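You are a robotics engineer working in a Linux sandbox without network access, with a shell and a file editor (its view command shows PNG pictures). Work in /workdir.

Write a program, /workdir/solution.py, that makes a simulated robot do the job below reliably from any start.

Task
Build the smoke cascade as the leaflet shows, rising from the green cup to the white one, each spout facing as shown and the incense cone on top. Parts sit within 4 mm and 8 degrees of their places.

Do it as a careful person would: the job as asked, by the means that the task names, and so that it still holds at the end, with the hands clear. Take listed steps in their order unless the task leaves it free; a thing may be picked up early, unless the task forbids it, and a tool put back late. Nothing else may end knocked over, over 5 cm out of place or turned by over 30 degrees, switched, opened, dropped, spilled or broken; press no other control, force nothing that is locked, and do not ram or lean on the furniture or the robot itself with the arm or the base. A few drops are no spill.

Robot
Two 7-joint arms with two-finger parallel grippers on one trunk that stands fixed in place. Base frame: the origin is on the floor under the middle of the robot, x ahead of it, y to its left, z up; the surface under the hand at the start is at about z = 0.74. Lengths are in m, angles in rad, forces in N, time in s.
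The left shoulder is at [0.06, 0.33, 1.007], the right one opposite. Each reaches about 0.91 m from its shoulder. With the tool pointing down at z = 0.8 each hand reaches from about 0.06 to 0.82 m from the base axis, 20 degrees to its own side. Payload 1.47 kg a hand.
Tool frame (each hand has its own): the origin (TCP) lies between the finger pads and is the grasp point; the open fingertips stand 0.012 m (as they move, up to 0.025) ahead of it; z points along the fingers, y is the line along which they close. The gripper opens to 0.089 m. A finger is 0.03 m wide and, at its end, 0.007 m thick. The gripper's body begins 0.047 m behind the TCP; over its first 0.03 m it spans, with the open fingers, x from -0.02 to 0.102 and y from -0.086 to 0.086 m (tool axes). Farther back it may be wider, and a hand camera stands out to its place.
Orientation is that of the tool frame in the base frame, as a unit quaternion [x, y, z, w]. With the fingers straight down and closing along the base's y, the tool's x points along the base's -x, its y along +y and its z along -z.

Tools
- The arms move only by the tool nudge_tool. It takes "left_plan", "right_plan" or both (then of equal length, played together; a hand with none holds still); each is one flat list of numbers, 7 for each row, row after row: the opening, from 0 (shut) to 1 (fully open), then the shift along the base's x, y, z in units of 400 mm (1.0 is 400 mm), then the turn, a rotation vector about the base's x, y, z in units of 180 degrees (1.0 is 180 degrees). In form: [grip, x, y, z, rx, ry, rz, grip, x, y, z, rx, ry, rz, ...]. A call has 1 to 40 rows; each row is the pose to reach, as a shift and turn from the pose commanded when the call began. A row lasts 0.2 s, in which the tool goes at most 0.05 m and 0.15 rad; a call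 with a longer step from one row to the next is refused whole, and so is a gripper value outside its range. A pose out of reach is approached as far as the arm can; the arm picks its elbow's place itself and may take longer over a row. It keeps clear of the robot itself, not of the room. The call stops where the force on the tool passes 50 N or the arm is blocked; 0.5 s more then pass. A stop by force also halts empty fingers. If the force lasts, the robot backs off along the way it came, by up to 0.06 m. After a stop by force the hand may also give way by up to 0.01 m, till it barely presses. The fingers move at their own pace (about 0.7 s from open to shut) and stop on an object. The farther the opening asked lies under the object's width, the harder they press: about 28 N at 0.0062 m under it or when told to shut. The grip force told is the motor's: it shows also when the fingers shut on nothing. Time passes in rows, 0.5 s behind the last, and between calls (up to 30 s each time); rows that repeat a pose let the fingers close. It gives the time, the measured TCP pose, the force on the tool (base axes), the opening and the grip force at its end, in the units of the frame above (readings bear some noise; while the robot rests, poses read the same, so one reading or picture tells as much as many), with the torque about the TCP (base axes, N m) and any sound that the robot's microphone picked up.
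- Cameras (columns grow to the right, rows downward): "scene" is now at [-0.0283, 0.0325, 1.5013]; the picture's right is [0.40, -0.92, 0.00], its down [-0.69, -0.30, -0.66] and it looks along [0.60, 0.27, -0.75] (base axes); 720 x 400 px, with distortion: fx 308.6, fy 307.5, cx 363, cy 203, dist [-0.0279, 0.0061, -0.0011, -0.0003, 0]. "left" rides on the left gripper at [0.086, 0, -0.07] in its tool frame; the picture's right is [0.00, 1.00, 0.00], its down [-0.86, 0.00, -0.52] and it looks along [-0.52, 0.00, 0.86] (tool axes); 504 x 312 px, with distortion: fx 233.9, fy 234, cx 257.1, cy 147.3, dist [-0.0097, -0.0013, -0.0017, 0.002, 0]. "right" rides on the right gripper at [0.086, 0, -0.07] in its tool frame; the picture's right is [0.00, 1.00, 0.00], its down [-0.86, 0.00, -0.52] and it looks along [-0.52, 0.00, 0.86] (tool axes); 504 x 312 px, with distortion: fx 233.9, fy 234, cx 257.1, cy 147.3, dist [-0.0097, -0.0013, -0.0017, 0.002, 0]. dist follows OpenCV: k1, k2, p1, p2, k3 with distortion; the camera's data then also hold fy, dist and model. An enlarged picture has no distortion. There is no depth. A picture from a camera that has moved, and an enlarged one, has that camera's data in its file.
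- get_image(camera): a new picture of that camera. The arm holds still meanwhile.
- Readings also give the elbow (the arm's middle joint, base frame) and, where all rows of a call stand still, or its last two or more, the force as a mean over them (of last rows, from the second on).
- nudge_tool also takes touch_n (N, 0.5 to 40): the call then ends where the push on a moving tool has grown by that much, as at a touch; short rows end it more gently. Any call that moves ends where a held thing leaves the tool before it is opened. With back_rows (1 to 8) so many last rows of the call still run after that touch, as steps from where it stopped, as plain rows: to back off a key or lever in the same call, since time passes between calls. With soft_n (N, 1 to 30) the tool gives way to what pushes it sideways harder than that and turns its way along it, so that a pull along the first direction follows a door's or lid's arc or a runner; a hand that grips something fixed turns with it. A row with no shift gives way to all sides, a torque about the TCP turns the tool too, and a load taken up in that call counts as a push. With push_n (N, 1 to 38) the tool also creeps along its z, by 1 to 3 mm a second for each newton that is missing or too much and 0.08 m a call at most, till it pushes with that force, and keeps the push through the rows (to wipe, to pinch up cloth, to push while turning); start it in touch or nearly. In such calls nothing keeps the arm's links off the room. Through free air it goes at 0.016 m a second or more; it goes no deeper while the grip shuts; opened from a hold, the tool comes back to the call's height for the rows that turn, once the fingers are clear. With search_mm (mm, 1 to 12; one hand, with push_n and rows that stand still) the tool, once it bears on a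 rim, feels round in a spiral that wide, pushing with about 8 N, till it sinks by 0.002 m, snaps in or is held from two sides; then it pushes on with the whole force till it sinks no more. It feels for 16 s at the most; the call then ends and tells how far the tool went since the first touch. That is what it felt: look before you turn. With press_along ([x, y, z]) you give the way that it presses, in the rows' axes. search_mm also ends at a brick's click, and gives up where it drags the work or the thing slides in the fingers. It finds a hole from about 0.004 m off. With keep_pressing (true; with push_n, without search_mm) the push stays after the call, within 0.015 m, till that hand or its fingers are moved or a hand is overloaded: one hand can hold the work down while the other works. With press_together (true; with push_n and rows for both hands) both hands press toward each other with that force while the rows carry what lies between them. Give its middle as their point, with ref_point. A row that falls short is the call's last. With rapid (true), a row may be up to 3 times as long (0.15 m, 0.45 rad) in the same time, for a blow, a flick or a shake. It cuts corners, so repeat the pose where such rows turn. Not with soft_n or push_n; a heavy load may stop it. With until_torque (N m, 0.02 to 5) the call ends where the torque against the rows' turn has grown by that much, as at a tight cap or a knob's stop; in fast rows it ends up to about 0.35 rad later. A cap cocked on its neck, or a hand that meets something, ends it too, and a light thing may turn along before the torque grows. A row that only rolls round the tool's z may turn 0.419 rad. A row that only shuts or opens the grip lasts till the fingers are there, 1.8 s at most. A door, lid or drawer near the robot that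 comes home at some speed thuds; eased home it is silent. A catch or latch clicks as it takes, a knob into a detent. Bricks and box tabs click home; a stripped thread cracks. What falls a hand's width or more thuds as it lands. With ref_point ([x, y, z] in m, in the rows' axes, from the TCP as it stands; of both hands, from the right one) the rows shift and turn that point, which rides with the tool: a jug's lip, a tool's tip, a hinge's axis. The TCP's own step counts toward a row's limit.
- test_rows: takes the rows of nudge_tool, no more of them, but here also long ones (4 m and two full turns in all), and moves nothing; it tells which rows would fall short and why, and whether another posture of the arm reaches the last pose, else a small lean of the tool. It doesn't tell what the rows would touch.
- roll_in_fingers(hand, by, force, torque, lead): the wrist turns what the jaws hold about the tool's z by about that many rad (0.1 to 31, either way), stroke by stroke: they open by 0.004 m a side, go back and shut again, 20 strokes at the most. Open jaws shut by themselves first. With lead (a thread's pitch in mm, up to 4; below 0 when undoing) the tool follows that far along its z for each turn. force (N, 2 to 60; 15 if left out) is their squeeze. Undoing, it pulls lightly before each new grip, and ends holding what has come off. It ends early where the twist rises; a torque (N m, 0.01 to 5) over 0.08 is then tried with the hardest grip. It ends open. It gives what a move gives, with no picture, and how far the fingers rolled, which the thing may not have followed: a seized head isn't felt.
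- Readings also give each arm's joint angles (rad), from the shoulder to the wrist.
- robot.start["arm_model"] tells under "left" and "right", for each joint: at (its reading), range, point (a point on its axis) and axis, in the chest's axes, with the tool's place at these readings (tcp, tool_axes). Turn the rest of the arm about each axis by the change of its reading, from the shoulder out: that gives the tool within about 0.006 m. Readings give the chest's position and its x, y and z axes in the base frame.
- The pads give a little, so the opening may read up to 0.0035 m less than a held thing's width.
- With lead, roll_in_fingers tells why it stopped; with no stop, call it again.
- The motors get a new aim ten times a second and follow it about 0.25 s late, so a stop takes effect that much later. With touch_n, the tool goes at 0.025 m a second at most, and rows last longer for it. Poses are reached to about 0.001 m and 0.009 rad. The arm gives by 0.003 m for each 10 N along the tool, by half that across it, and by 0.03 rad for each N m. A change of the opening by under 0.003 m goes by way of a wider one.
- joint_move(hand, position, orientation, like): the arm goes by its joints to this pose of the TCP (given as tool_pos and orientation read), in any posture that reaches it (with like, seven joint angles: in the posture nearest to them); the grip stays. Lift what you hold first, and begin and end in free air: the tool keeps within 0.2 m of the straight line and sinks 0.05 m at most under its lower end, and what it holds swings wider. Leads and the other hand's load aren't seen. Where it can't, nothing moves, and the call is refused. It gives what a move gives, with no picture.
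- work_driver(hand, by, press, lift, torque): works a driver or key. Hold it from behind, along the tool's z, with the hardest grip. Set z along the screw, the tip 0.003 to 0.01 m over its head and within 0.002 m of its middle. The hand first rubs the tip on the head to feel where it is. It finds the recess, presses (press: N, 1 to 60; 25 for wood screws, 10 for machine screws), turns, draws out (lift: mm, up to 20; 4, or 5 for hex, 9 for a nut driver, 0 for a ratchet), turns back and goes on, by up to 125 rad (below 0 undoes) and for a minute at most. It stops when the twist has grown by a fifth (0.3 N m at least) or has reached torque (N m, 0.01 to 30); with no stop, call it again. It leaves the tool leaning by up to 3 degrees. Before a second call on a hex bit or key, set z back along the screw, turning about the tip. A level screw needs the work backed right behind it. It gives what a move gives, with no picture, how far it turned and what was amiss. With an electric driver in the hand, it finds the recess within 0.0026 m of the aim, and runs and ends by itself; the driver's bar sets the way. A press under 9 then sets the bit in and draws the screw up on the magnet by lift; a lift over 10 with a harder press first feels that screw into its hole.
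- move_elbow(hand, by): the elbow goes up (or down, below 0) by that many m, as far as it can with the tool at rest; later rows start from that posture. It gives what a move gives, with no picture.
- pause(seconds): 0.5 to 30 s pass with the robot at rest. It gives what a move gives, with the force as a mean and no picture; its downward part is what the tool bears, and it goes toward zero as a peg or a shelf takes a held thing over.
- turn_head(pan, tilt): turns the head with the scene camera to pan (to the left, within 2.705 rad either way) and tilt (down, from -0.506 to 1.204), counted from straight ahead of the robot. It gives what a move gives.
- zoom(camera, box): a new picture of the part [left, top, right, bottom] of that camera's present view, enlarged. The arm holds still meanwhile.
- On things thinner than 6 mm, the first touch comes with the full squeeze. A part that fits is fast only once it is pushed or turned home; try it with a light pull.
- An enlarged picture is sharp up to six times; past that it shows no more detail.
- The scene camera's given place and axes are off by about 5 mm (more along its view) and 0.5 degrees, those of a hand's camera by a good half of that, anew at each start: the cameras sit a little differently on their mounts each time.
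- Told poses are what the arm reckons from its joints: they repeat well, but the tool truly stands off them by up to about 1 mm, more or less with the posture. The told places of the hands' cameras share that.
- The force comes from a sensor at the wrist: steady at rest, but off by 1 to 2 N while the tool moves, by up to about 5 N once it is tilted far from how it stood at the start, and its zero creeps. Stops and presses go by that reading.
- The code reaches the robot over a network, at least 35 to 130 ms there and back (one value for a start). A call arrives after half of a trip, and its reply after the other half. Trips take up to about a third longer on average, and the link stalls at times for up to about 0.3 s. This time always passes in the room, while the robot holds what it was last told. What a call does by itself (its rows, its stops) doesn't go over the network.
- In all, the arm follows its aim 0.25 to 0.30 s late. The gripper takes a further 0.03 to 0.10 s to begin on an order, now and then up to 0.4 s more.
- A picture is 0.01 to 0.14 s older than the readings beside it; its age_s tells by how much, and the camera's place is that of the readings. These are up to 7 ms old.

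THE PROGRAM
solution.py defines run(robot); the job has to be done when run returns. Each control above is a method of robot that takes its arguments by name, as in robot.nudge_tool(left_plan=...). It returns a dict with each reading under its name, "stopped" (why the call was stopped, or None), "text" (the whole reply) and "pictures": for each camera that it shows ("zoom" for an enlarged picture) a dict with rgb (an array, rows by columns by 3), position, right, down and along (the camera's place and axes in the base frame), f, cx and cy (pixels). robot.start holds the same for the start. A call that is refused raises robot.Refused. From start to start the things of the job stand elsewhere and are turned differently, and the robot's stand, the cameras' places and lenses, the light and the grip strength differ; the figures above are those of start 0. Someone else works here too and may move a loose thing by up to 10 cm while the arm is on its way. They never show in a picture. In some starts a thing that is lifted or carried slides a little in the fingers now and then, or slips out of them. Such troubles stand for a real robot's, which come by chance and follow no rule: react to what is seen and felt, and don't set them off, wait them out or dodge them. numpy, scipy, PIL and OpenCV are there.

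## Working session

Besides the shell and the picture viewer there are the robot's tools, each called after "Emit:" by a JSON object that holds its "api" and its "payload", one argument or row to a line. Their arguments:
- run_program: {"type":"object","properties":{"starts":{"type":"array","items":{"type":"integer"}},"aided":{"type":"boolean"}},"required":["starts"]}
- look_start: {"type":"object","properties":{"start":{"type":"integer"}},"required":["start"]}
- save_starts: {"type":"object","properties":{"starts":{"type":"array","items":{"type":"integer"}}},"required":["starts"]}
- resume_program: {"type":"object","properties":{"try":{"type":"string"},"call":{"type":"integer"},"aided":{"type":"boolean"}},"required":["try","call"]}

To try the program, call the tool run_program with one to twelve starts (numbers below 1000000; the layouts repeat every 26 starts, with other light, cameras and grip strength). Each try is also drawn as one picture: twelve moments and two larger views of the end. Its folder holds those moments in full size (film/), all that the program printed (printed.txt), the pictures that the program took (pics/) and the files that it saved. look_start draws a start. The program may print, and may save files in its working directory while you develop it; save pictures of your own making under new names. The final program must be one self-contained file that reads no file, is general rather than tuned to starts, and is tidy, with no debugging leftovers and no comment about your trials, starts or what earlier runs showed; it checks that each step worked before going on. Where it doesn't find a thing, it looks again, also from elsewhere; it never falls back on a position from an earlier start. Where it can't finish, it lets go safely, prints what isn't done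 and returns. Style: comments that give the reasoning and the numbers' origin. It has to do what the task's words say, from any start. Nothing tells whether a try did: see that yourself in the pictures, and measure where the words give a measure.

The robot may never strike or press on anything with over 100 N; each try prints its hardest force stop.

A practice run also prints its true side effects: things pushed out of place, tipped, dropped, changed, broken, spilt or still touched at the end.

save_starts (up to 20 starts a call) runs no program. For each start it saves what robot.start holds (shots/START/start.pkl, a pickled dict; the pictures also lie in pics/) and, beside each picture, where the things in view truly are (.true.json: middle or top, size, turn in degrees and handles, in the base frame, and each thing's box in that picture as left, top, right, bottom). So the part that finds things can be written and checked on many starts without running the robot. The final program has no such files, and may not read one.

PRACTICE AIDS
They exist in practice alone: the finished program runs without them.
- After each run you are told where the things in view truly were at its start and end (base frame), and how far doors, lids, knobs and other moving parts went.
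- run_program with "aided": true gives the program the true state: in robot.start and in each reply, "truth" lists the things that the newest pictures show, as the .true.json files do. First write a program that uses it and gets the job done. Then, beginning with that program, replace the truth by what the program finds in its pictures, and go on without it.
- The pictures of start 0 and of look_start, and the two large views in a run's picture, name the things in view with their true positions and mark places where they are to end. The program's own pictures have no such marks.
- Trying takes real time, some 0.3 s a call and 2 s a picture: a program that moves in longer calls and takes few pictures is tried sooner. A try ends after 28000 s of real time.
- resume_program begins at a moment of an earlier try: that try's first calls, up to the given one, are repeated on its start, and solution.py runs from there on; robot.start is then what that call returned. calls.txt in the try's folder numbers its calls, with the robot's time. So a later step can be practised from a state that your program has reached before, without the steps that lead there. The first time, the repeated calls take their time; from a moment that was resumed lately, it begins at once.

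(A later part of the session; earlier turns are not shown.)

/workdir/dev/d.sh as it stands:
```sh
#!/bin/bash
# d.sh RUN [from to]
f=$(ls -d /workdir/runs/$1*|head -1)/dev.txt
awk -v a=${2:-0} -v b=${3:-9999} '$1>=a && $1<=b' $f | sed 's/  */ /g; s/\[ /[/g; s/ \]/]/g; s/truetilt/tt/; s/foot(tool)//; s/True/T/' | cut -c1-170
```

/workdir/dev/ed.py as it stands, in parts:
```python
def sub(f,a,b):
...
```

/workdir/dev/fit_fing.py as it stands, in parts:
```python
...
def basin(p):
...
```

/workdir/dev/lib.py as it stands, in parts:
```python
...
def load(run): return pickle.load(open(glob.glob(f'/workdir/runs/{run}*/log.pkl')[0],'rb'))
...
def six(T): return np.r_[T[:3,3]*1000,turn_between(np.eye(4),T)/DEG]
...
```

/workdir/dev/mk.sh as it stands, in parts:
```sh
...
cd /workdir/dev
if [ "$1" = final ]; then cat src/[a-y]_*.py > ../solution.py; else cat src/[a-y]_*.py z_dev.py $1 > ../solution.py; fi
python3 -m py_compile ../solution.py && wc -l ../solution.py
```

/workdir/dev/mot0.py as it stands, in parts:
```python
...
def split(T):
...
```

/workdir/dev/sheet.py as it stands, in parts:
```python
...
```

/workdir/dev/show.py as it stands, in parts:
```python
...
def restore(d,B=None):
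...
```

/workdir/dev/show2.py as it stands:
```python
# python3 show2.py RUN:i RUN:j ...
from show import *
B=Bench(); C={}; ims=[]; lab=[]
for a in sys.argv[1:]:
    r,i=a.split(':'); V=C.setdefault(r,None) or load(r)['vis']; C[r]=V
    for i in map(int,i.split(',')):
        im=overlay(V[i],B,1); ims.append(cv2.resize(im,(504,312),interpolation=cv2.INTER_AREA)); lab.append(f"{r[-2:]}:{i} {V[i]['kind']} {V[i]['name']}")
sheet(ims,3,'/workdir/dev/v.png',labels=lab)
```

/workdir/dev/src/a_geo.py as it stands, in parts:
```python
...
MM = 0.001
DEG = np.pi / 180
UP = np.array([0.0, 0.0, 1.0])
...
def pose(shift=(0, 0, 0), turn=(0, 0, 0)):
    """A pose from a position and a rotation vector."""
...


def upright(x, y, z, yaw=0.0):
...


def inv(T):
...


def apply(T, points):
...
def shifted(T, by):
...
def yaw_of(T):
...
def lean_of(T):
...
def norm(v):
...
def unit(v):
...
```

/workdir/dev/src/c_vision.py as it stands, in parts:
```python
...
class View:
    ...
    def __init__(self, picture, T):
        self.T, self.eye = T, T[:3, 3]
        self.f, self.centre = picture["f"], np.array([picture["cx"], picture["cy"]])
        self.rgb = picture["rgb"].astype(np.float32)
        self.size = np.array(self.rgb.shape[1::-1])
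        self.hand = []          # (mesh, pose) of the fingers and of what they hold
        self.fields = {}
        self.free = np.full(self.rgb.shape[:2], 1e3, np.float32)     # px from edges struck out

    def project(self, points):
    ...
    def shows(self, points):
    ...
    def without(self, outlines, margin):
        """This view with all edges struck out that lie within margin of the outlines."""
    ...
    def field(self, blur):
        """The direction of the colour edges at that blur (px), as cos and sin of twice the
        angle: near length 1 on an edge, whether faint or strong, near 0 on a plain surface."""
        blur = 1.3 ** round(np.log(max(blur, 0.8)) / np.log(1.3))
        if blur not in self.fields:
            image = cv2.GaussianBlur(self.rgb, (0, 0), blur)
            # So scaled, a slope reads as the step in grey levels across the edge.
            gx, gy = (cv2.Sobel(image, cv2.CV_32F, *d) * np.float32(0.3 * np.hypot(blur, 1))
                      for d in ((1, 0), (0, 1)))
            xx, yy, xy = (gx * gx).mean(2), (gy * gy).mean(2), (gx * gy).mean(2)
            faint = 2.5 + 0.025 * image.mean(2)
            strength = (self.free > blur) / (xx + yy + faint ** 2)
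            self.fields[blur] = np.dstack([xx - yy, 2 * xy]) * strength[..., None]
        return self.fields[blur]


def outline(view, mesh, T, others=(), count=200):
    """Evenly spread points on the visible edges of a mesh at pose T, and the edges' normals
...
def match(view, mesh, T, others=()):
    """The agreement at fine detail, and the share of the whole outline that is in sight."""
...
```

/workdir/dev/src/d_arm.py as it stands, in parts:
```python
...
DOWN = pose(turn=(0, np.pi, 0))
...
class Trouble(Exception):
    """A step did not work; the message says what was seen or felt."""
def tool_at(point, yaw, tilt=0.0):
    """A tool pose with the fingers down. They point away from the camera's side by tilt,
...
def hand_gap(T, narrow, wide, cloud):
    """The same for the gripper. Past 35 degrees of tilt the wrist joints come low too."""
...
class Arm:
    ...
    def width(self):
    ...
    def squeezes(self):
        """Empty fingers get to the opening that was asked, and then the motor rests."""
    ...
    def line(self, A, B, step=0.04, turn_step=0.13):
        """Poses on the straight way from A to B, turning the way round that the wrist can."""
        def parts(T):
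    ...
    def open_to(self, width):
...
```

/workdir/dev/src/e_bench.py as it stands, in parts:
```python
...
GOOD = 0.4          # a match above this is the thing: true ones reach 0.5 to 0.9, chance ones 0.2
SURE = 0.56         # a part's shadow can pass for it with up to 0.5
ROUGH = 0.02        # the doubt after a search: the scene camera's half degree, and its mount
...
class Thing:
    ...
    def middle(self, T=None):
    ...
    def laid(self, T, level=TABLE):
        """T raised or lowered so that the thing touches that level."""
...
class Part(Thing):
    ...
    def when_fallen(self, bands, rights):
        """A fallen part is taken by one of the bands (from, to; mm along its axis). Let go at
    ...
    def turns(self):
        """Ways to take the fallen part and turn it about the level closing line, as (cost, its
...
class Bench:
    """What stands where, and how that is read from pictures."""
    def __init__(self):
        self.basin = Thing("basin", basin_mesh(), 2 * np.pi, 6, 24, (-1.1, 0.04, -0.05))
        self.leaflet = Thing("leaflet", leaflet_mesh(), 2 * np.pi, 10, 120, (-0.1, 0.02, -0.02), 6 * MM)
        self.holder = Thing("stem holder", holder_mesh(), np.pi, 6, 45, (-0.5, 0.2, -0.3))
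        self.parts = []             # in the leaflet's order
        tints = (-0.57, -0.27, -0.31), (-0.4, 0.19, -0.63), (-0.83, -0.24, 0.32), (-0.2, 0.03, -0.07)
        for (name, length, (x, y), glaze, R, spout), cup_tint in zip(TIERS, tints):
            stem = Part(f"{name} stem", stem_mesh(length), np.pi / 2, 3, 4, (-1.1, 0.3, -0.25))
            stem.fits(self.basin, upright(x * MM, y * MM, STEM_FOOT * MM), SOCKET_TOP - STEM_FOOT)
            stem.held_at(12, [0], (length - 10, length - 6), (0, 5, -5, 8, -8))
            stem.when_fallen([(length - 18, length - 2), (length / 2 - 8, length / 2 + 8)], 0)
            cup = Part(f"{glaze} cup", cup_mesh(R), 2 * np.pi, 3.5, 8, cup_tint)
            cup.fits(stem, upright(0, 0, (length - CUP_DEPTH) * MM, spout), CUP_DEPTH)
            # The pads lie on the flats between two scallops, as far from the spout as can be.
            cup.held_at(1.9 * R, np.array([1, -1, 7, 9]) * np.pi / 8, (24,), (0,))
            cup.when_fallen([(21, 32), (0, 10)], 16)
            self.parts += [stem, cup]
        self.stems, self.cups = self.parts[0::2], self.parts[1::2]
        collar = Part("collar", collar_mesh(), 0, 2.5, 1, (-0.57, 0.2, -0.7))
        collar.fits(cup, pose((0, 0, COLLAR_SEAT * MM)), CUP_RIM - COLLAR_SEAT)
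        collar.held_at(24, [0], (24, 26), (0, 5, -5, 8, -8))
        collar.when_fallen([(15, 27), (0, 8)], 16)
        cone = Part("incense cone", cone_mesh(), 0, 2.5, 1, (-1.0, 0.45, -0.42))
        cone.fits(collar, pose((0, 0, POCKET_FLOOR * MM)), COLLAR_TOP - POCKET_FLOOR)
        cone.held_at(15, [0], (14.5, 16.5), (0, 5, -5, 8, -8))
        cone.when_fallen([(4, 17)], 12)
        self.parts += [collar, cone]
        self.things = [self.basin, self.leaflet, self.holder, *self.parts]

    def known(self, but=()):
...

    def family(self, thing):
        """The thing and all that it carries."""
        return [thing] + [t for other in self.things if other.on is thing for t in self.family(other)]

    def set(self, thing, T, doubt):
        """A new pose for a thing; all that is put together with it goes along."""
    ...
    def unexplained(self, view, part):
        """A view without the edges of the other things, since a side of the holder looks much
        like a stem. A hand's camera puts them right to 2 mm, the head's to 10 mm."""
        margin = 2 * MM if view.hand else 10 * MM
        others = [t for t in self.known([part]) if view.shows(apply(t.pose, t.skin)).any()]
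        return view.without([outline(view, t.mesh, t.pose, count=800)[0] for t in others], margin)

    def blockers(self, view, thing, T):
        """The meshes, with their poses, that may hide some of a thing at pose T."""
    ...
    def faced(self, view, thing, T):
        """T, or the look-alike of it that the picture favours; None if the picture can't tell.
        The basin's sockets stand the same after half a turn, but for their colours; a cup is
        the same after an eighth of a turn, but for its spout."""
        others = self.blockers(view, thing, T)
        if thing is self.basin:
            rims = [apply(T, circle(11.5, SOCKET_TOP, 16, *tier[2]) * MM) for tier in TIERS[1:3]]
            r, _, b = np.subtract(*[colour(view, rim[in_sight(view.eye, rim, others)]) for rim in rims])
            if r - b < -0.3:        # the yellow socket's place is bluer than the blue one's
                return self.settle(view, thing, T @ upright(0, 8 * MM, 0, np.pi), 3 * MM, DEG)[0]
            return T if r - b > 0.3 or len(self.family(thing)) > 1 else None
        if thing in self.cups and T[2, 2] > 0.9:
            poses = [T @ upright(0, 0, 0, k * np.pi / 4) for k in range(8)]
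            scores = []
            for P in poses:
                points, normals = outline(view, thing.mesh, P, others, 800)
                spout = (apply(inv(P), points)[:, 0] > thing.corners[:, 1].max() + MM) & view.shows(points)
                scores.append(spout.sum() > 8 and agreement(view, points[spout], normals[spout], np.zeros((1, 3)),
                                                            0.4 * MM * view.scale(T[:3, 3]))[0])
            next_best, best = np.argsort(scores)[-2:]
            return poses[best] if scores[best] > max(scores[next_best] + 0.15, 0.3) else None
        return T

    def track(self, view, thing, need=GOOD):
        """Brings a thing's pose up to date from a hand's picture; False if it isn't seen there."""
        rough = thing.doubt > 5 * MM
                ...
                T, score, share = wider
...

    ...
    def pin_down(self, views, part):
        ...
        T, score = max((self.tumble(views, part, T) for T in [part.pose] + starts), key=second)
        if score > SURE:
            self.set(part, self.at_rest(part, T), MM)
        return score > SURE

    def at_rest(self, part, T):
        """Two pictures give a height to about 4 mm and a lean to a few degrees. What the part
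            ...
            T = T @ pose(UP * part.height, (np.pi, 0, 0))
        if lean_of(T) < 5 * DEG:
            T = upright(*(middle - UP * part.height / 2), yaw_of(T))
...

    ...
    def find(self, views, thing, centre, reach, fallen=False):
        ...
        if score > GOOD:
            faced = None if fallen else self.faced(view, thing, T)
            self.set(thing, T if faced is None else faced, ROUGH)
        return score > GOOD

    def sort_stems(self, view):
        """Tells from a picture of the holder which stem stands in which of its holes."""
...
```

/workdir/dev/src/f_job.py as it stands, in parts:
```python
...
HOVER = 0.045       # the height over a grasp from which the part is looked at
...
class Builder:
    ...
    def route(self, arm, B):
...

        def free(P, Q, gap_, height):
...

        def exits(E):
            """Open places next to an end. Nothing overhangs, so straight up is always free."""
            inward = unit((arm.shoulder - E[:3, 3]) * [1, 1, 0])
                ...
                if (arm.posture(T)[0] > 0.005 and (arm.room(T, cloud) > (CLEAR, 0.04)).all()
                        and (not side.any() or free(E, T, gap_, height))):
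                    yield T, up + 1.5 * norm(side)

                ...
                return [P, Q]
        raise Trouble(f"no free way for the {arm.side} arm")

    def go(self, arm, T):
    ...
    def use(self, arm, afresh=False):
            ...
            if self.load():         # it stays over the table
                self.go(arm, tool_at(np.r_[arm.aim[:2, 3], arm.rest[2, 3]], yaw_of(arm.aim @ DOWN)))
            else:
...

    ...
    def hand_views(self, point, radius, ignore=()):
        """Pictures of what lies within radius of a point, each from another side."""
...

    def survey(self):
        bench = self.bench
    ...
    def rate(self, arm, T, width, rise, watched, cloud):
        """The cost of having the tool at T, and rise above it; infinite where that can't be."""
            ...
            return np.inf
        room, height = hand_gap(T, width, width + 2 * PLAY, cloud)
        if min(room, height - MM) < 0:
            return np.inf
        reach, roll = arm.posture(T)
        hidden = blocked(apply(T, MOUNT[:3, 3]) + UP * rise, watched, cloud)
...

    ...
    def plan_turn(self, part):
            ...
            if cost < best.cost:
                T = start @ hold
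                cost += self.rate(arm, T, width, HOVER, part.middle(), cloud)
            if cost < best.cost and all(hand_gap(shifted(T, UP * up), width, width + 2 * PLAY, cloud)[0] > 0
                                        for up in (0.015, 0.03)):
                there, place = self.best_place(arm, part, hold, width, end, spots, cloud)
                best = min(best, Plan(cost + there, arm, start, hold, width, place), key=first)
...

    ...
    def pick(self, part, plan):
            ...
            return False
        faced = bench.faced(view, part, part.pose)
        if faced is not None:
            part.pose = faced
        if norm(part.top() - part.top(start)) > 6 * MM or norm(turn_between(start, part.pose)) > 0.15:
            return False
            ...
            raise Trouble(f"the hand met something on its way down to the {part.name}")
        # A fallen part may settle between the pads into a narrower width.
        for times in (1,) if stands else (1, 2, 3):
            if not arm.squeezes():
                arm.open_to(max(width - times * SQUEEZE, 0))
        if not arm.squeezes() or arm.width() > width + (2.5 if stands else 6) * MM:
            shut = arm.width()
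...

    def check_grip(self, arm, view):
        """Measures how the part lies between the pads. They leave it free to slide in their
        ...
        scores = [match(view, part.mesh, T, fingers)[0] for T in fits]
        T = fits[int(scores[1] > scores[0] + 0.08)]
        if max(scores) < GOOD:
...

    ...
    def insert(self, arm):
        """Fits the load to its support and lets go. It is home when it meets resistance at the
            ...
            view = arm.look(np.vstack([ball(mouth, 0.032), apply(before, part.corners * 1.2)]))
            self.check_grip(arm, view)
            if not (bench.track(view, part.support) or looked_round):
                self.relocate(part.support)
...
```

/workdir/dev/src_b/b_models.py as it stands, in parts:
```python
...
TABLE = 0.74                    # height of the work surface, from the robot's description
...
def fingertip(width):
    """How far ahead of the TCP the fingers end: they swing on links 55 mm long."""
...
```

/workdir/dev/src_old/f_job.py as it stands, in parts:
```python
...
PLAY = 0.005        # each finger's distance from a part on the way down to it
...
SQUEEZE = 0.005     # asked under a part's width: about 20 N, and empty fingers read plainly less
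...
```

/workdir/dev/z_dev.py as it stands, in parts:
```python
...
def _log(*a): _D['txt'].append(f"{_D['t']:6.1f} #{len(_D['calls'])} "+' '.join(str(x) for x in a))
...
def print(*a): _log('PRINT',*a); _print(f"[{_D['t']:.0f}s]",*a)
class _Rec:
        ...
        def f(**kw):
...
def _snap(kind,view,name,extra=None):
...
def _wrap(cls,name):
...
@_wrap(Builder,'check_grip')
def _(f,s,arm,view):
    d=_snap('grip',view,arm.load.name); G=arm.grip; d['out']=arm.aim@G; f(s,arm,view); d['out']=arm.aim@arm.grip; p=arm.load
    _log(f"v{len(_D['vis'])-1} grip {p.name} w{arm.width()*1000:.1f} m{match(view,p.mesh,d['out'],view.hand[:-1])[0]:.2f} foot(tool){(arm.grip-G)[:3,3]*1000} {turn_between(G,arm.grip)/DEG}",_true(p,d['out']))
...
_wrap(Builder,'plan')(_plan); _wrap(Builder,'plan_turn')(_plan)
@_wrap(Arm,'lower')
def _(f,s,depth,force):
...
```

```bash
cd /workdir/dev; ./d.sh 026_start53 200 1130 | grep -E 'DROP|PLAN|pin|find|PRINT|MOVEFAIL|STOP|FORCE|False|touch|TEXT' | sed -E 's/ [0-9]+:0\.[0-9]+//g' | cut -c1-150; echo; ./d.sh 026_start62 330 440 | sed -E 's/ [0-9]+:0\.[0-9]+//g' | cut -c1-150; python3 show2.py 026_start56:30,33
```

```text
 219.5 #123 lower 30.0 left 12.3 F[-1.9, 0.9, 0.1] touch side[0.2 -0.1]
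 230.8 #128 v31 find green cup False 2.9s 
 238.0 #130 v32 find green cup T 2.3s lean15 err [-10.6 -5.8 -0.4] -15.5 tt 51
 246.2 #134 v33 pin green cup T 4.9s lean52 up-10.7 err [-5.5 -3.7 -4.7] 89.6 tt 51
 246.2 #134 PLAN green cup right c-1.5 w58 tilt-24 post[110.9 0.9] -> [520. -240.] tilt28 lean0 0.4s
 262.2 #142 STOP stopped in row 3 (right hand): the held thing left the tool; the commanded pose is now the measured one
 263.9 #143 MOVEFAIL [507.3 -252.5 800. 164.2 -44.7 34.9] [507.2 -252.1 781.7 163.9 -44.8 34.9] [0.841, 0.255, -0.651, 2.499, -0.803, 0.19, 1.536] (np
 263.9 #143 PRINT Trying again: the right arm: stopped in row 3 (right hand): the held thing left the tool; the commanded pose is now the measured one
 271.5 #148 v35 pin green cup T 5.0s lean60 up0.0 err [0. -0.7 0.5] 16.2 tt 59
 271.5 #148 PLAN green cup right c-1.5 w64 tilt24 post[176.7 -1.5] -> [520. -240.] tilt-36 lean0 0.5s
 288.2 #156 STOP stopped in row 3 (right hand): the held thing left the tool; the commanded pose is now the measured one
 289.9 #157 MOVEFAIL [514.3 -251.4 801.4 90.3 131. -19.2] [513.7 -251.4 782. 90.3 131.2 -19.4] [0.777, 0.337, -0.475, 2.292, -0.489, 0.592, -1.196] (n
 289.9 #157 PRINT Trying again: the right arm: stopped in row 3 (right hand): the held thing left the tool; the commanded pose is now the measured one
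 297.8 #162 v37 pin green cup T 4.8s lean59 up0.0 err [0.2 -1.4 0.] 15.4 tt 59
 297.8 #162 PLAN green cup right c-1.4 w64 tilt-30 post[181.7 1.7] -> [520. -240.] tilt29 lean0 0.5s
 314.5 #170 STOP stopped in row 3 (right hand): the held thing left the tool; the commanded pose is now the measured one
 316.1 #171 MOVEFAIL [515.5 -249.4 800.5 130.5 -91.1 35.] [515.2 -249. 780.4 130.8 -91. 35.3] [0.888, 0.382, -0.543, 2.272, -0.585, 0.627, 2.086] (np.
 316.1 #171 PRINT Trying again: the right arm: stopped in row 3 (right hand): the held thing left the tool; the commanded pose is now the measured one
 323.9 #176 v39 pin green cup T 4.6s lean52 up-11.3 err [-6.5 -2.3 -5.1] 88.4 tt 51
 323.9 #176 PLAN green cup right c-1.4 w58 tilt-24 post[131. 1.3] -> [520. -240.] tilt28 lean0 0.6s
 340.6 #183 STOP stopped in row 2 (right hand): the held thing left the tool; the commanded pose is now the measured one
 343.3 #185 STOP stopped in row 5 (right hand): the held thing left the tool; the commanded pose is now the measured one
 344.9 #186 MOVEFAIL [503. -261. 799.6 151.1 -70.6 32.1] [503.6 -259.6 799.7 151.2 -70.5 32.8] [0.826, 0.197, -0.574, 2.447, -0.7, 0.435, 1.77] (np.fl
 344.9 #186 PRINT Trying again: the right arm: stopped in row 5 (right hand): the held thing left the tool; the commanded pose is now the measured one
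 352.5 #191 v41 pin green cup False 4.7s lean32 up-10.3 err [1.6 2.9 -6.7] -4.4 tt 51
 358.9 #193 v43 find green cup T 2.8s lean41 err [6.9 5.3 4.4] -3.5 tt 51
 367.5 #197 v44 pin green cup T 4.8s lean52 up0.0 err [-0.7 -0.4 2.3] -0.5 tt 51
 367.5 #197 PLAN green cup right c-1.7 w69 tilt-24 post[215.3 2.1] -> [520. -240.] tilt28 lean0 0.5s
 392.6 #209 lower 30.0 left 11.7 F[-0.8, -1.4, 0.5] touch side[0.8 -0.3]
 398.7 #214 PLAN green cup right c0.3 w55 tilt0 post[193.2 0.6] 0.0s
 439.9 #242 PLAN short stem left c0.8 w12 tilt0 post[99.2 1.4] 0.0s
 458.2 #253 DROP short stem at [611.9 296.4 841.8] basin 233.4203663721547
 458.2 #253 PRINT Trying again: dropped.
 459.8 #255 v55 find short stem T 1.9s lean84 err [1.3 -3.3 4.5] 1.6 tt 90
 467.6 #259 v58 pin short stem T 3.0s lean90 up0.0 err [0.5 -0.1 0.] 0.2 tt 90
 467.6 #259 PLAN short stem left c6.4 w12 tilt-42 post[173.3 1.7] -> [480. -240.] tilt48 lean0 0.3s
 481.2 #264 lower 25.0 left 0.5 F[-0.6, -0.3, 1.8] touch side[-0.1 0.5]
 495.9 #270 lower 30.0 left 12.2 F[-0.4, -0.1, 2.0] touch side[-0.5 0.2]
 502.5 #275 PLAN short stem right c1.2 w12 tilt0 post[163.5 0.2] 0.0s
 545.1 #306 PLAN yellow cup left c1.2 w52 tilt0 post[42.4 -1.4] 0.0s
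 570.5 #319 DROP yellow cup at [666.9 85.9 823.9] basin 133.26038852609648
 570.5 #319 PRINT Trying again: dropped.
 580.3 #323 v69 pin yellow cup T 6.5s lean5 up0.0 err [0.4 -1.1 1.8] -2.2 tt 0
 580.3 #323 PLAN yellow cup left c-2.2 w54 tilt18 post[73.2 2.1] -> [520. -240.7] tilt23 lean2 3.3s
 610.7 #335 lower 30.0 left 11.1 F[-0.1, 0.2, 0.1] touch side[0.1 -0.5]
 616.5 #340 PLAN yellow cup right c0.6 w52 tilt0 post[194.1 -0.2] 0.0s
 657.5 #367 PLAN long stem left c1.3 w12 tilt0 post[60. -0.3] 0.0s
 682.2 #378 TEXT heard: thud
 685.1 #380 DROP long stem at [588.7 96.1 908.5] basin 58.0933227583392
 685.1 #380 PRINT Trying again: dropped.
 686.6 #382 v80 find long stem T 2.8s lean1 err [-1.4 6.8 -8.] 3.1 tt 0
 696.0 #386 v83 pin long stem T 5.1s lean0 up4.0 err [0.6 0.5 -4.] 0.4 tt 0
 696.0 #386 PLAN long stem left c0.9 w12 tilt0 post[132.2 -1.] 0.0s
 742.5 #419 PLAN blue cup left c0.3 w48 tilt0 post[87.7 -1.2] 0.0s
 766.0 #430 DROP blue cup at [536.3 61.4 924.2] basin 15.604460006722856
 766.0 #430 PRINT Trying again: dropped.
 772.6 #434 v94 pin blue cup False 10.8s lean12 up-10.2 err [-93.6 14. -21.4] -63.1 tt 145
 785.8 #436 v96 find blue cup T 5.6s lean18 err [-2.3 -1.8 -11.8] 5.6 tt 145
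 797.8 #440 v99 pin blue cup T 6.9s lean145 up0.0 err [0.7 -0.1 -0.3] -126.7 tt 145
 797.8 #440 PLAN blue cup right c29.0 w26 tilt-24 post[90.3 1.1] -> [495.9 -120.] tilt21 lean100 0.5s
 832.9 #454 lower 30.0 left 7.0 F[-0.2, 0.5, -1.5] touch side[-0. -0.1]
 838.9 #459 v101 find blue cup T 3.2s lean17 err [4.7 -2.3 -5.4] 135.9 tt 57
 848.1 #463 v102 pin blue cup T 4.4s lean58 up-11.3 err [-5.9 -1.7 -10.7] -179.6 tt 57
 848.1 #463 PLAN blue cup right c-1.0 w51 tilt-30 post[78. 0.5] -> [480. -120.] tilt28 lean0 0.6s
 876.9 #475 lower 30.0 left 10.5 F[0.8, 0.2, -0.8] touch side[0.2 -0.2]
 887.3 #482 v104 pin blue cup T 4.0s lean0 up0.0 err [0.4 -1.4 0.1] -0.1 tt 0
 887.3 #482 PLAN blue cup right c0.2 w48 tilt0 post[192.9 1.1] 0.0s
 920.7 #506 PLAN longest stem left c0.6 w12 tilt0 post[84.7 -0.2] 0.0s
 947.9 #519 DROP longest stem at [639.1 171.5 860.2] basin 142.4945828236434
 947.9 #519 PRINT Trying again: dropped.
 949.7 #521 v113 find longest stem T 4.9s lean92 err [115. 10.3 29.7] -24.2 tt 90
 960.6 #525 v116 pin longest stem T 2.3s lean88 up22.3 err [113.5 13.1 24.] 32.4 tt 90
 960.6 #525 PLAN longest stem left c47.6 w12 tilt0 post[84.8 1.3] -> [532.8 -150.5] tilt0 lean88 0.7s
 976.0 #534 PRINT Trying again: the fingers shut to 0.0 mm on the longest stem.
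 979.4 #537 v118 find longest stem T 3.2s lean88 err [3.8 -2.7 4.3] 13.5 tt 90
 989.0 #541 v119 pin longest stem T 5.5s lean90 up0.0 err [0.3 0.1 0.] 14.6 tt 90
 989.0 #541 PLAN longest stem left c6.1 w12 tilt-48 post[118.2 -0.1] -> [480. -120.] tilt42 lean0 0.5s
1015.7 #551 lower 30.0 left 11.3 F[0.1, -0.4, 1.5] touch side[0.6 -0.2]
1022.3 #556 PLAN longest stem left c0.1 w12 tilt0 post[99.2 -1.9] 0.0s
1055.9 #584 PLAN white cup left c2.2 w45 tilt16 post[42.6 -1.9] 0.0s
1075.0 #593 TEXT heard: thud
1077.9 #595 DROP white cup at [631.2 122.3 896.2] basin 108.41901586131263
1077.9 #595 PRINT Trying again: dropped.
1079.6 #597 v129 find white cup T 4.1s lean180 err [9.2 0.8 0.8] 154.8 tt 180
1090.0 #601 v132 pin white cup T 4.9s lean180 up0.0 err [9.2 -0.1 0.3] 159.8 tt 180
1090.0 #601 PLAN white cup left c32.2 w26 tilt-48 post[161.9 -0.4] -> [493.7 -111.9] tilt32 lean100 2.0s
1120.5 #612 lower 30.0 left 6.6 F[-0.3, -0.4, 1.1] touch side[-0.4 0.3]
1126.9 #617 v134 find white cup T 6.3s lean122 err [-70.5 19.6 4.6] -145.8 tt 72

 331.9 #200 v50 track short stem T m0.91 sh1.00 d[-0.5 0.3] 0.6 
 331.9 #200 PLAN short stem right c0.7 w12 tilt0 post[124.5 -0.2] 0.0s
 333.8 #202 v51 track short stem T m0.95 sh1.00 d[0. 0.2] -0.7 
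 337.4 #204 lower 25.0 left 0.0 F[-0.5, 0.0, 0.3] side[-0.1 0.3]
 346.3 #210 v52 grip short stem w12.2 m0.61 [0.4 -0.6 0.2] [0.2 0.3 0.1] err [-1.3 0.7 0.7] -0.1 tt 179
 346.3 #210 v53 track basin T m0.83 sh0.42 d[0.6 0.6] 0.7 err [-1.1 0.7 1.] 0.8 tt 0
 361.0 #224 ease left 0.1 side[0. -0.] 20 18 16 14 12 10 8 6 3 1 0/2 0/4
 362.0 #226 v54 grip short stem w12.2 m0.73 [-1.2 0.2 -0.3] [-0.1 -1.1 0.1] err [-2.5 1. 0.4] -0.2 tt 180
 365.4 #229 v55 track basin T m0.86 sh0.33 d[-0.2 0.1] 0.0 err [-1.3 0.8 1.] 0.8 tt 0
 365.4 #229 v56 track short stem T m0.85 sh0.80 d[-0.6 -0.2] 0.7 err [-1.4 0.6 -0.] 0.5 tt 180
 365.4 #229 PLAN yellow cup right c0.2 w52 tilt0 post[97.8 1.9] 0.0s
 372.4 #234 v57 track yellow cup T m0.85 sh0.96 d[-1.1 0.6] 0.4 err [-1.5 1.4 0.2] 0.1 tt 0
 376.1 #236 lower 25.0 left 0.2 F[-0.5, 0.0, 0.2] side[-0.2 -0.4]
 386.5 #242 DROP yellow cup at [473.6 25.9 896.5] basin 41.18030326389574
 386.5 #242 PRINT Trying again: dropped.
 386.5 #242 STATE
 388.1 #244 v58 track basin T m0.78 sh0.61 d[-0. -0.1] -0.4 err [-1.3 0.7 1.] 0.5 tt 0
 392.6 #246 v59 track basin T m0.82 sh0.46 d[0.7 -0.1] -0.2 err [-0.6 0.5 1.] 0.3 tt 0
 392.6 #246 v60 pin yellow cup False 8.9s lean76 up0.0 err [43.7 -92.5 -1.8] 5.7 tt 4
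 403.6 #248 v62 find yellow cup T 3.7s lean42 err [13.1 3.2 -4.8] -88.7 tt 4
 409.0 #250 v63 track basin T m0.66 sh0.17 d[0.8 -0.2] 0.1 err [0.2 0.4 1.] 0.3 tt 0
 409.0 #250 v64 track stem holder False m0.46 sh0.12 d[0.9 -0.6] 0.7 err [-0.5 -0.2 0.] 0.9 tt 0
 414.1 #252 v65 track basin T m0.70 sh0.30 d[-2. -0.3] 0.1 err [-1.8 0.1 1.] 0.4 tt 0
 414.1 #252 v66 track stem holder T m0.69 sh0.41 d[-1. -0.3] 0.3 err [-2.4 0. 0.] 0.6 tt 0
 414.1 #252 v67 pin yellow cup T 8.6s lean24 up4.7 err [5.4 3. -0.4] -135.4 tt 4
 414.1 #252 PRINT Trying again: the yellow cup lies where no hold on it is free and in reach.
 414.1 #252 STATE
 425.6 #254 v69 find yellow cup T 3.9s lean14 err [-4.3 -1. -2.9] -0.8 tt 4
 430.9 #256 v70 track basin T m0.69 sh0.28 d[0.2 0.] -0.2 err [-1.6 0.1 1.] 0.2 tt 0
 430.9 #256 v71 track stem holder T m0.68 sh0.41 d[0.2 -0.2] 0.1 err [-2.2 -0.1 0.] 0.7 tt 0
 435.5 #258 v72 track basin T m0.62 sh0.13 d[1.1 0.1] -0.3 err [-0.5 0.2 1.] -0.1 tt 0
 435.5 #258 v73 track stem holder False m0.53 sh0.17 d[1.1 0.] 0.4 err [-1. -0.1 0.] 1.1 tt 0
 435.5 #258 v74 pin yellow cup T 8.1s lean0 up8.2 err [-0.5 1.1 1.3] 0.1 tt 4
 435.5 #258 PRINT Trying again: no hold on the yellow cup is free and in reach.
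 435.5 #258 STATE
```

View /workdir/dev/v.png

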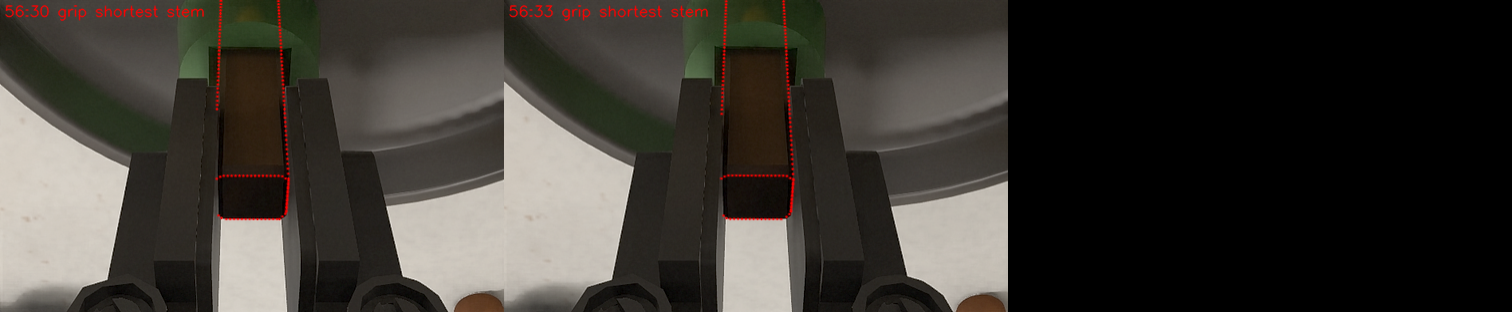

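```bash
cd /workdir/dev; cat > hist.py <<'E'
# true moves of things over a run
from lib import *
L=load(sys.argv[1]); last={}
for i,(n,kw,r) in enumerate(L['calls']):
    for x in r.get('truth',[]):
        if any(w in x['name'] for w in sys.argv[2:]):
            c=np.array(x['centre']); 
            if x['name'] not in last or norm(c-last[x['name']])>0.003: print(i,r['time'],x['name'],c*1000,x['tilt']); last[x['name']]=c
E
python3 hist.py 026_start53 blue | tail -3; ./d.sh 026_start53 1120 1400 | grep -E 'DROP|PLAN|pin|find|PRINT|MOVEFAIL|STOP|FORCE|False|touch|TEXT' | sed -E 's/ [0-9]+:0\.[0-9]+//g' | cut -c1-170;  python3 show2.py 026_start53:113,116,117,33,34,102; cat > g5.py <<'E'
from show import *
V=load(sys.argv[1])['vis']; B=Bench()
for i in map(int,sys.argv[2].split(',')):
    d=V[i]; _,N,v=restore(d,B); t=N[d['name']]; h=d['hand']; a=Arm.__new__(Arm); a.aim,a.grip,a.load=h['aim'],h['grip'],t; a.squeezes=lambda:True; b=Builder.__new__(Builder); b.bench=B
    v.hand.insert(0,(t.support.mesh,t.support.pose)); import lib; f0=lib.match; E=a.aim@a.grip
    def m(*x): r=f0(*x); print(i,np.round(r,2),six(inv(E)@x[2])); return r
    lib.match=m; m(v,t.mesh,E,v.hand[:-1]); b.check_grip(a,v); lib.match=f0
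E
python3 g5.py 026_start56 30,33
```

```text
718 1358.7 blue spouted cup [525.  22. 770.] 46
720 1360.0 blue spouted cup [521.  20. 771.] 42
721 1362.8 blue spouted cup [516.  20. 770.] 59
1120.5 #612 lower 30.0 left 6.6 F[-0.3, -0.4, 1.1] touch side[-0.4 0.3]
1126.9 #617 v134 find white cup T 6.3s lean122 err [-70.5 19.6 4.6] -145.8 tt 72
1139.2 #621 v135 pin white cup False 4.5s lean90 up-12.6 err [-85.6 51.5 -8.4] -81.0 tt 72
1145.6 #623 v137 find white cup T 5.8s lean104 err [-79.7 11. 2.8] -69.2 tt 72
1157.5 #627 v138 pin white cup False 3.3s lean88 up-15.3 err [-87. -5.4 -11.1] -82.3 tt 72
1164.1 #629 v140 find white cup T 5.2s lean77 
1176.4 #633 v141 pin white cup False 4.5s lean11 up14.5
1187.5 #640 v146 find white cup T 14.5s lean6 err [-7.4 -18.4 -5.8] -158.9 tt 72
1212.8 #645 v147 pin white cup T 4.3s lean72 up-10.8 err [3.3 -7.7 -8.8] 136.7 tt 72
1212.8 #645 PLAN white cup right c-0.5 w46 tilt-36 post[62.4 -0.5] -> [480. -120.] tilt36 lean0 0.4s
1240.7 #657 lower 30.0 left 12.1 F[0.5, -1.1, 0.0] touch side[-0. -0.5]
1251.7 #664 v149 pin white cup T 4.4s lean0 up0.0 err [1. 0. 0.1] 0.5 tt 0
1251.7 #664 PLAN white cup right c0.0 w45 tilt0 post[192.9 -0.1] 0.0s
1285.2 #688 PLAN collar right c0.0 w24 tilt0 post[146.4 0.4] 0.1s
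1306.1 #701 DROP collar at [564.9 43.3 967.] basin 44.935260937152435
1306.1 #701 PRINT Trying again: dropped.
1312.7 #705 v160 pin collar T 3.1s lean10 up4.0 err [0.8 1.4 -1.6] 0.0 tt 0
1312.7 #705 PLAN collar right c53.3 w24 tilt48 post[212.1 2.] -> [480.7 -117.6] tilt48 lean10 7.4s
1332.1 #709 MOVEFAIL [557.4 15.7 834.6 -79.5 111.4 35.4] [561.4 13.6 849.2 -79.8 110.8 36.5] [1.491, 0.85, -1.215, 2.063, 1.946, 1.171, 1.155] (np.float64(0.2060290784484
1332.1 #709 PRINT Trying again: the right arm: it fell short.
1335.7 #711 MOVEFAIL [561.4 13.6 969.2 -79.8 110.8 36.5] [557.3 15.4 953.6 -79.5 111.1 35.6] [1.669, 0.705, -1.447, 2.049, 1.717, 1.152, 1.347] (np.float64(0.219083031431
1335.7 #711 PRINT Trying again: the right arm: it fell short.
1344.8 #716 v164 pin collar T 3.1s lean165 up4.0 err [0.6 1.4 -0.7] 0.0 tt 0
1344.8 #716 PLAN collar right c53.7 w22 tilt-48 post[161.8 -1.6] -> [482.9 -121.9] tilt-48 lean165 2.9s
1362.8 #722 lower 25.0 left 2.4 F[-2.4, -1.1, 0.8] touch side[0.6 1.]
1373.5 #728 lower 30.0 left 6.2 F[-1.9, -0.6, 0.4] touch side[-0.2 0.9]
1380.5 #733 v166 find collar False 1.0s 
1386.0 #735 v167 find collar False 1.6s 
1392.0 #737 v168 find collar T 1.1s lean177 err [0.9 -0.8 1.1] 0.0 tt 0
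1399.1 #741 v169 pin collar T 1.4s lean0 up0.0 err [0.6 -0.5 0.7] 0.0 tt 0
1399.1 #741 PLAN collar right c0.0 w24 tilt0 post[196.4 0.1] 0.1s
30 [0.64 0.55] [0. 0. 0. 0. 0. 0.]
30 [0.6  0.54] [-1.2  -0.01 -0.    0.02  1.61  0.12]
30 [0.79 0.5 ] [-7.17 -0.08  0.52 -0.05  9.73  0.32]
33 [0.67 0.54] [0. 0. 0. 0. 0. 0.]
33 [0.66 0.54] [-0.02  0.03  0.05  0.01  0.01  0.12]
33 [0.79 0.5 ] [-7.06  0.02  0.52 -0.02  9.59  0.18]
```

View /workdir/dev/v.png

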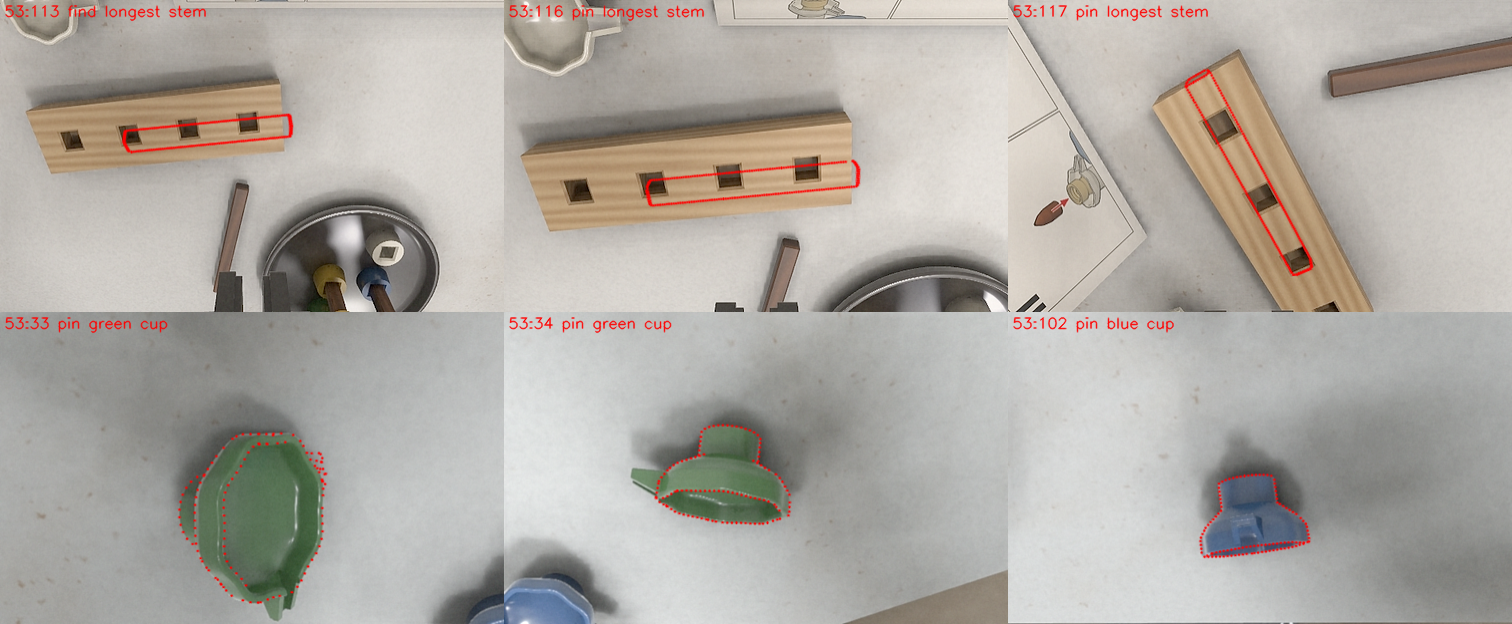

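```bash
cd /workdir/dev; python3 - <<'E'
from ed import *
# faint edges
sub('src/c_vision.py',"""        self.fields = {}
        self.free""","""        self.fields = {}
        self.grain = 1.0        # scales the contrast under which an edge counts as faint
        self.free""")
sub('src/c_vision.py',"faint = 2.5 + 0.025 * image.mean(2)","faint = self.grain * (2.5 + 0.025 * image.mean(2))")
sub('src/e_bench.py',"""        \"\"\"A view without the edges of the other things, since a side of the holder looks much
        like a stem. A hand's camera puts them right to 2 mm, the head's to 10 mm.\"\"\"
        margin = 2 * MM if view.hand else 10 * MM
        others = [t for t in self.known([part]) if view.shows(apply(t.pose, t.skin)).any()]
        return view.without([outline(view, t.mesh, t.pose, count=800)[0] for t in others], margin)""",
"""        \"\"\"A view without the edges of the other things, which a hand's camera puts right to
        2 mm and the head's to 10 mm. The holder's sides, and its grain, look much like a stem.\"\"\"
        others = [t for t in self.known([part]) if view.shows(apply(t.pose, t.skin)).any()]
        view = view.without([outline(view, t.mesh, t.pose, count=800)[0] for t in others],
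                            2 * MM if view.hand else 10 * MM)
        view.grain = 2.5 if part in self.stems else 1
        return view""")
# faced: spout of lying cups, and a plain helper
sub('src/e_bench.py',"if thing in self.cups and T[2, 2] > 0.9:","if thing in self.cups:")
sub('src/e_bench.py',"""    def track(self, view""","""    def best_faced(self, view, thing, T):
        faced = self.faced(view, thing, T)
        return T if faced is None else faced

    def track(self, view""")
sub('src/e_bench.py',"""        if score > SURE:
            self.set(part, self.at_rest(part, T), MM)""","""        if score > SURE:
            for view in views:
                T = self.best_faced(view, part, T)
            self.set(part, self.at_rest(part, T), MM)""")
sub('src/e_bench.py',"""            faced = None if fallen else self.faced(view, thing, T)
            self.set(thing, T if faced is None else faced, ROUGH)""","""            self.set(thing, self.best_faced(view, thing, T), ROUGH)""")
sub('src/f_job.py',"""        faced = bench.faced(view, part, part.pose)
        if faced is not None:
            part.pose = faced
""","""        if stands:
            part.pose = bench.best_faced(view, part, part.pose)
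""")
sub('src/e_bench.py',"if lean_of(T) < 5 * DEG:","if lean_of(T) < max(5 * DEG, 6 * MM / part.height):")
sub('src/e_bench.py',"cone.when_fallen([(4, 17)], 12)","cone.when_fallen([(4, 17), (14, 24), (16, 26)], 12)")
# audit
sub('src/e_bench.py',"""    def sort_stems""","""    def missing(self, views):
        \"\"\"The fitted parts that these pictures should show in their places, but don't.\"\"\"
        gone = []
        for part in self.fitted():
            scores, shares = np.array([match(view, part.mesh, part.pose, self.blockers(view, part, part.pose))
                                       for view in views]).T
            if part.on in gone or (shares.sum() > 0.4 and scores @ shares < GOOD * shares.sum()):
                gone.append(part)
        return gone

    def sort_stems""")
sub('src/e_bench.py',"""    def family(self, thing):""","""    def fitted(self):
        return [part for part in self.parts if part.on is part.support]

    def family(self, thing):""")
sub('src/f_job.py',"""    def survey(self):""","""    def audit(self):
        \"\"\"Looks at the cascade from two sides; a part that has left it is to be fitted anew.\"\"\"
        bench, self.shaken = self.bench, False
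        cascade = bench.family(bench.basin)
        top = max(thing.top()[2] for thing in cascade)
        views = self.hand_views(np.r_[bench.basin.middle()[:2], (top + TABLE) / 2], 0.12, cascade)
        views = list(itertools.islice((view for view in views if bench.track(view, bench.basin)), 2))
        if not views:
            raise Trouble("the cascade is not to be seen")
        for part in bench.missing(views):
            print(f"The {part.name} is no longer seen in its place.")
            part.on, part.doubt = None, ROUGH

    def survey(self):""")
# routes: no blind spots under overhanging cups
sub('src/f_job.py','''            """Open places next to an end. Nothing overhangs, so straight up is always free."""''','''            """Open places next to an end. Straight up the hand may pass close by things."""''')
sub('src/f_job.py',"""                        and (not side.any() or free(E, T, gap_, height))):""","""                        and free(E, T, gap_ if side.any() else min(gap_, 0), height)):""")
sub('src/f_job.py',"""        raise Trouble(f"no free way""","""        arm.failed.append(B)
        raise Trouble(f"no free way""")
sub('src/f_job.py',"""        room, height = hand_gap(T, width, width + 2 * PLAY, cloud)
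        if min(room, height - MM) < 0:
            return np.inf
""","""        room = np.inf
        for up in (0, rise / 2, rise):
            room, height = np.minimum(hand_gap(shifted(T, UP * up), width, width + 2 * PLAY, cloud), (room, 1))
            if min(room, height - MM) < 0:
                return np.inf
""")
sub('src/f_job.py',"""                T = start @ hold
                cost += self.rate(arm, T, width, HOVER, part.middle(), cloud)
            if cost < best.cost and all(hand_gap(shifted(T, UP * up), width, width + 2 * PLAY, cloud)[0] > 0
                                        for up in (0.015, 0.03)):
""","""                cost += self.rate(arm, start @ hold, width, HOVER, part.middle(), cloud)
            if cost < best.cost:
""")
sub('src/f_job.py',"""                self.go(arm, tool_at(np.r_[arm.aim[:2, 3], arm.rest[2, 3]], yaw_of(arm.aim @ DOWN)))""",
"""                out = (arm.aim[:3, 3] - arm.shoulder) * [1, 1, 0]
                self.go(arm, tool_at(arm.shoulder + unit(out) * min(norm(out), 0.5) + UP * 0.06,
                                     yaw_of(arm.aim @ DOWN)))""")
# firmer hold on fallen parts
sub('src/f_job.py',"""        # A fallen part may settle between the pads into a narrower width.
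        for times in (1,) if stands else (1, 2, 3):
            if not arm.squeezes():
                arm.open_to(max(width - times * SQUEEZE, 0))
""","""        # A fallen part may settle between the pads into a narrower width; the fingers must follow.
        arm.open_to(max(width - (SQUEEZE if stands else 0.02), 0))
""")
sub('src/f_job.py',"def check_grip(self, arm, view):","def check_grip(self, arm, view, margin=0.08):")
sub('src/f_job.py',"""        own plane and to turn about the closing line.\"\"\"""","""        own plane and to turn about the closing line. A big change is believed only if it
        matches better by margin.\"\"\"""")
sub('src/f_job.py',"scores[0] + 0.08)","scores[0] + margin)")
sub('src/f_job.py',"""        self.check_grip(arm, view)
        off,""","""        self.check_grip(arm, view, 0.25)    # little of the part shows now
        off,""")
sub('z_dev.py',"""def _(f,s,arm,view):
    d=_snap('grip',view,arm.load.name); G=arm.grip; d['out']=arm.aim@G; f(s,arm,view);""","""def _(f,s,arm,view,*a):
    d=_snap('grip',view,arm.load.name); G=arm.grip; d['out']=arm.aim@G; f(s,arm,view,*a);""")
sub('z_dev.py',"@_wrap(Arm,'lower')","""@_wrap(Bench,'missing')
def _(f,s,views):
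    r=f(s,views); M={p.name:np.array([match(v,p.mesh,p.pose,s.blockers(v,p,p.pose)) for v in views]).T for p in s.fitted()}
    _log('AUDIT',len(views),[p.name for p in r],' '.join(f"{n.split()[0]}:{m@h/(h.sum()+1e-9):.2f}/{h.sum():.1f}" for n,(m,h) in M.items())); return r
@_wrap(Arm,'lower')""")
E
sed -n '/def next_part/,$p' src/f_job.py | head -5; cat > t6.py <<'E'
from lib import *
B=Bench(); c=B.parts[-1]
c.pose=c.laid(upright(0.5,0,0,0.3)@pose(turn=(0,np.pi/2,0)))
for cost,start,hold,w,end in sorted(c.turns(),key=first)[:8]:
    T=start@hold; tip=hold@pose((0,0,fingertip(w))); a=inv(tip)@np.r_[0,0,0,1]; d=inv(tip)[:3,2]
    zs=[z for z in np.arange(0,37) if (lambda p:abs(p[0])<0.0153 and p[2]<-0.001)(apply(inv(tip),[0,0,z*MM]))]
    print(round(cost,1),round(w*1000,1),'tilt',round(np.arcsin(-T[2,0])/DEG),round(np.arcsin(-(end@hold)[2,0])/DEG),'lean',round(lean_of(end)/DEG),'axis in pad',zs[0],zs[-1])
E
python3 t6.py
```

```text
    def next_part(self):
        return next((part for part in self.bench.parts if part.on is not part.support), None)

    def advance(self, part):
        """Does the next thing for a part, by where it is now."""
7.0 15.1 tilt -48 36 lean 6 axis in pad 17 25
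7.8 15.1 tilt 36 -42 lean 12 axis in pad 16 27
8.2 15.1 tilt -42 36 lean 12 axis in pad 17 24
8.3 15.1 tilt -48 30 lean 12 axis in pad 15 23
8.3 15.1 tilt -48 30 lean 12 axis in pad 17 25
46.2 15.1 tilt 0 0 lean 90 axis in pad 0 25
46.2 15.1 tilt 0 0 lean 90 axis in pad 4 34
46.2 15.1 tilt 0 0 lean 90 axis in pad 6 36
```

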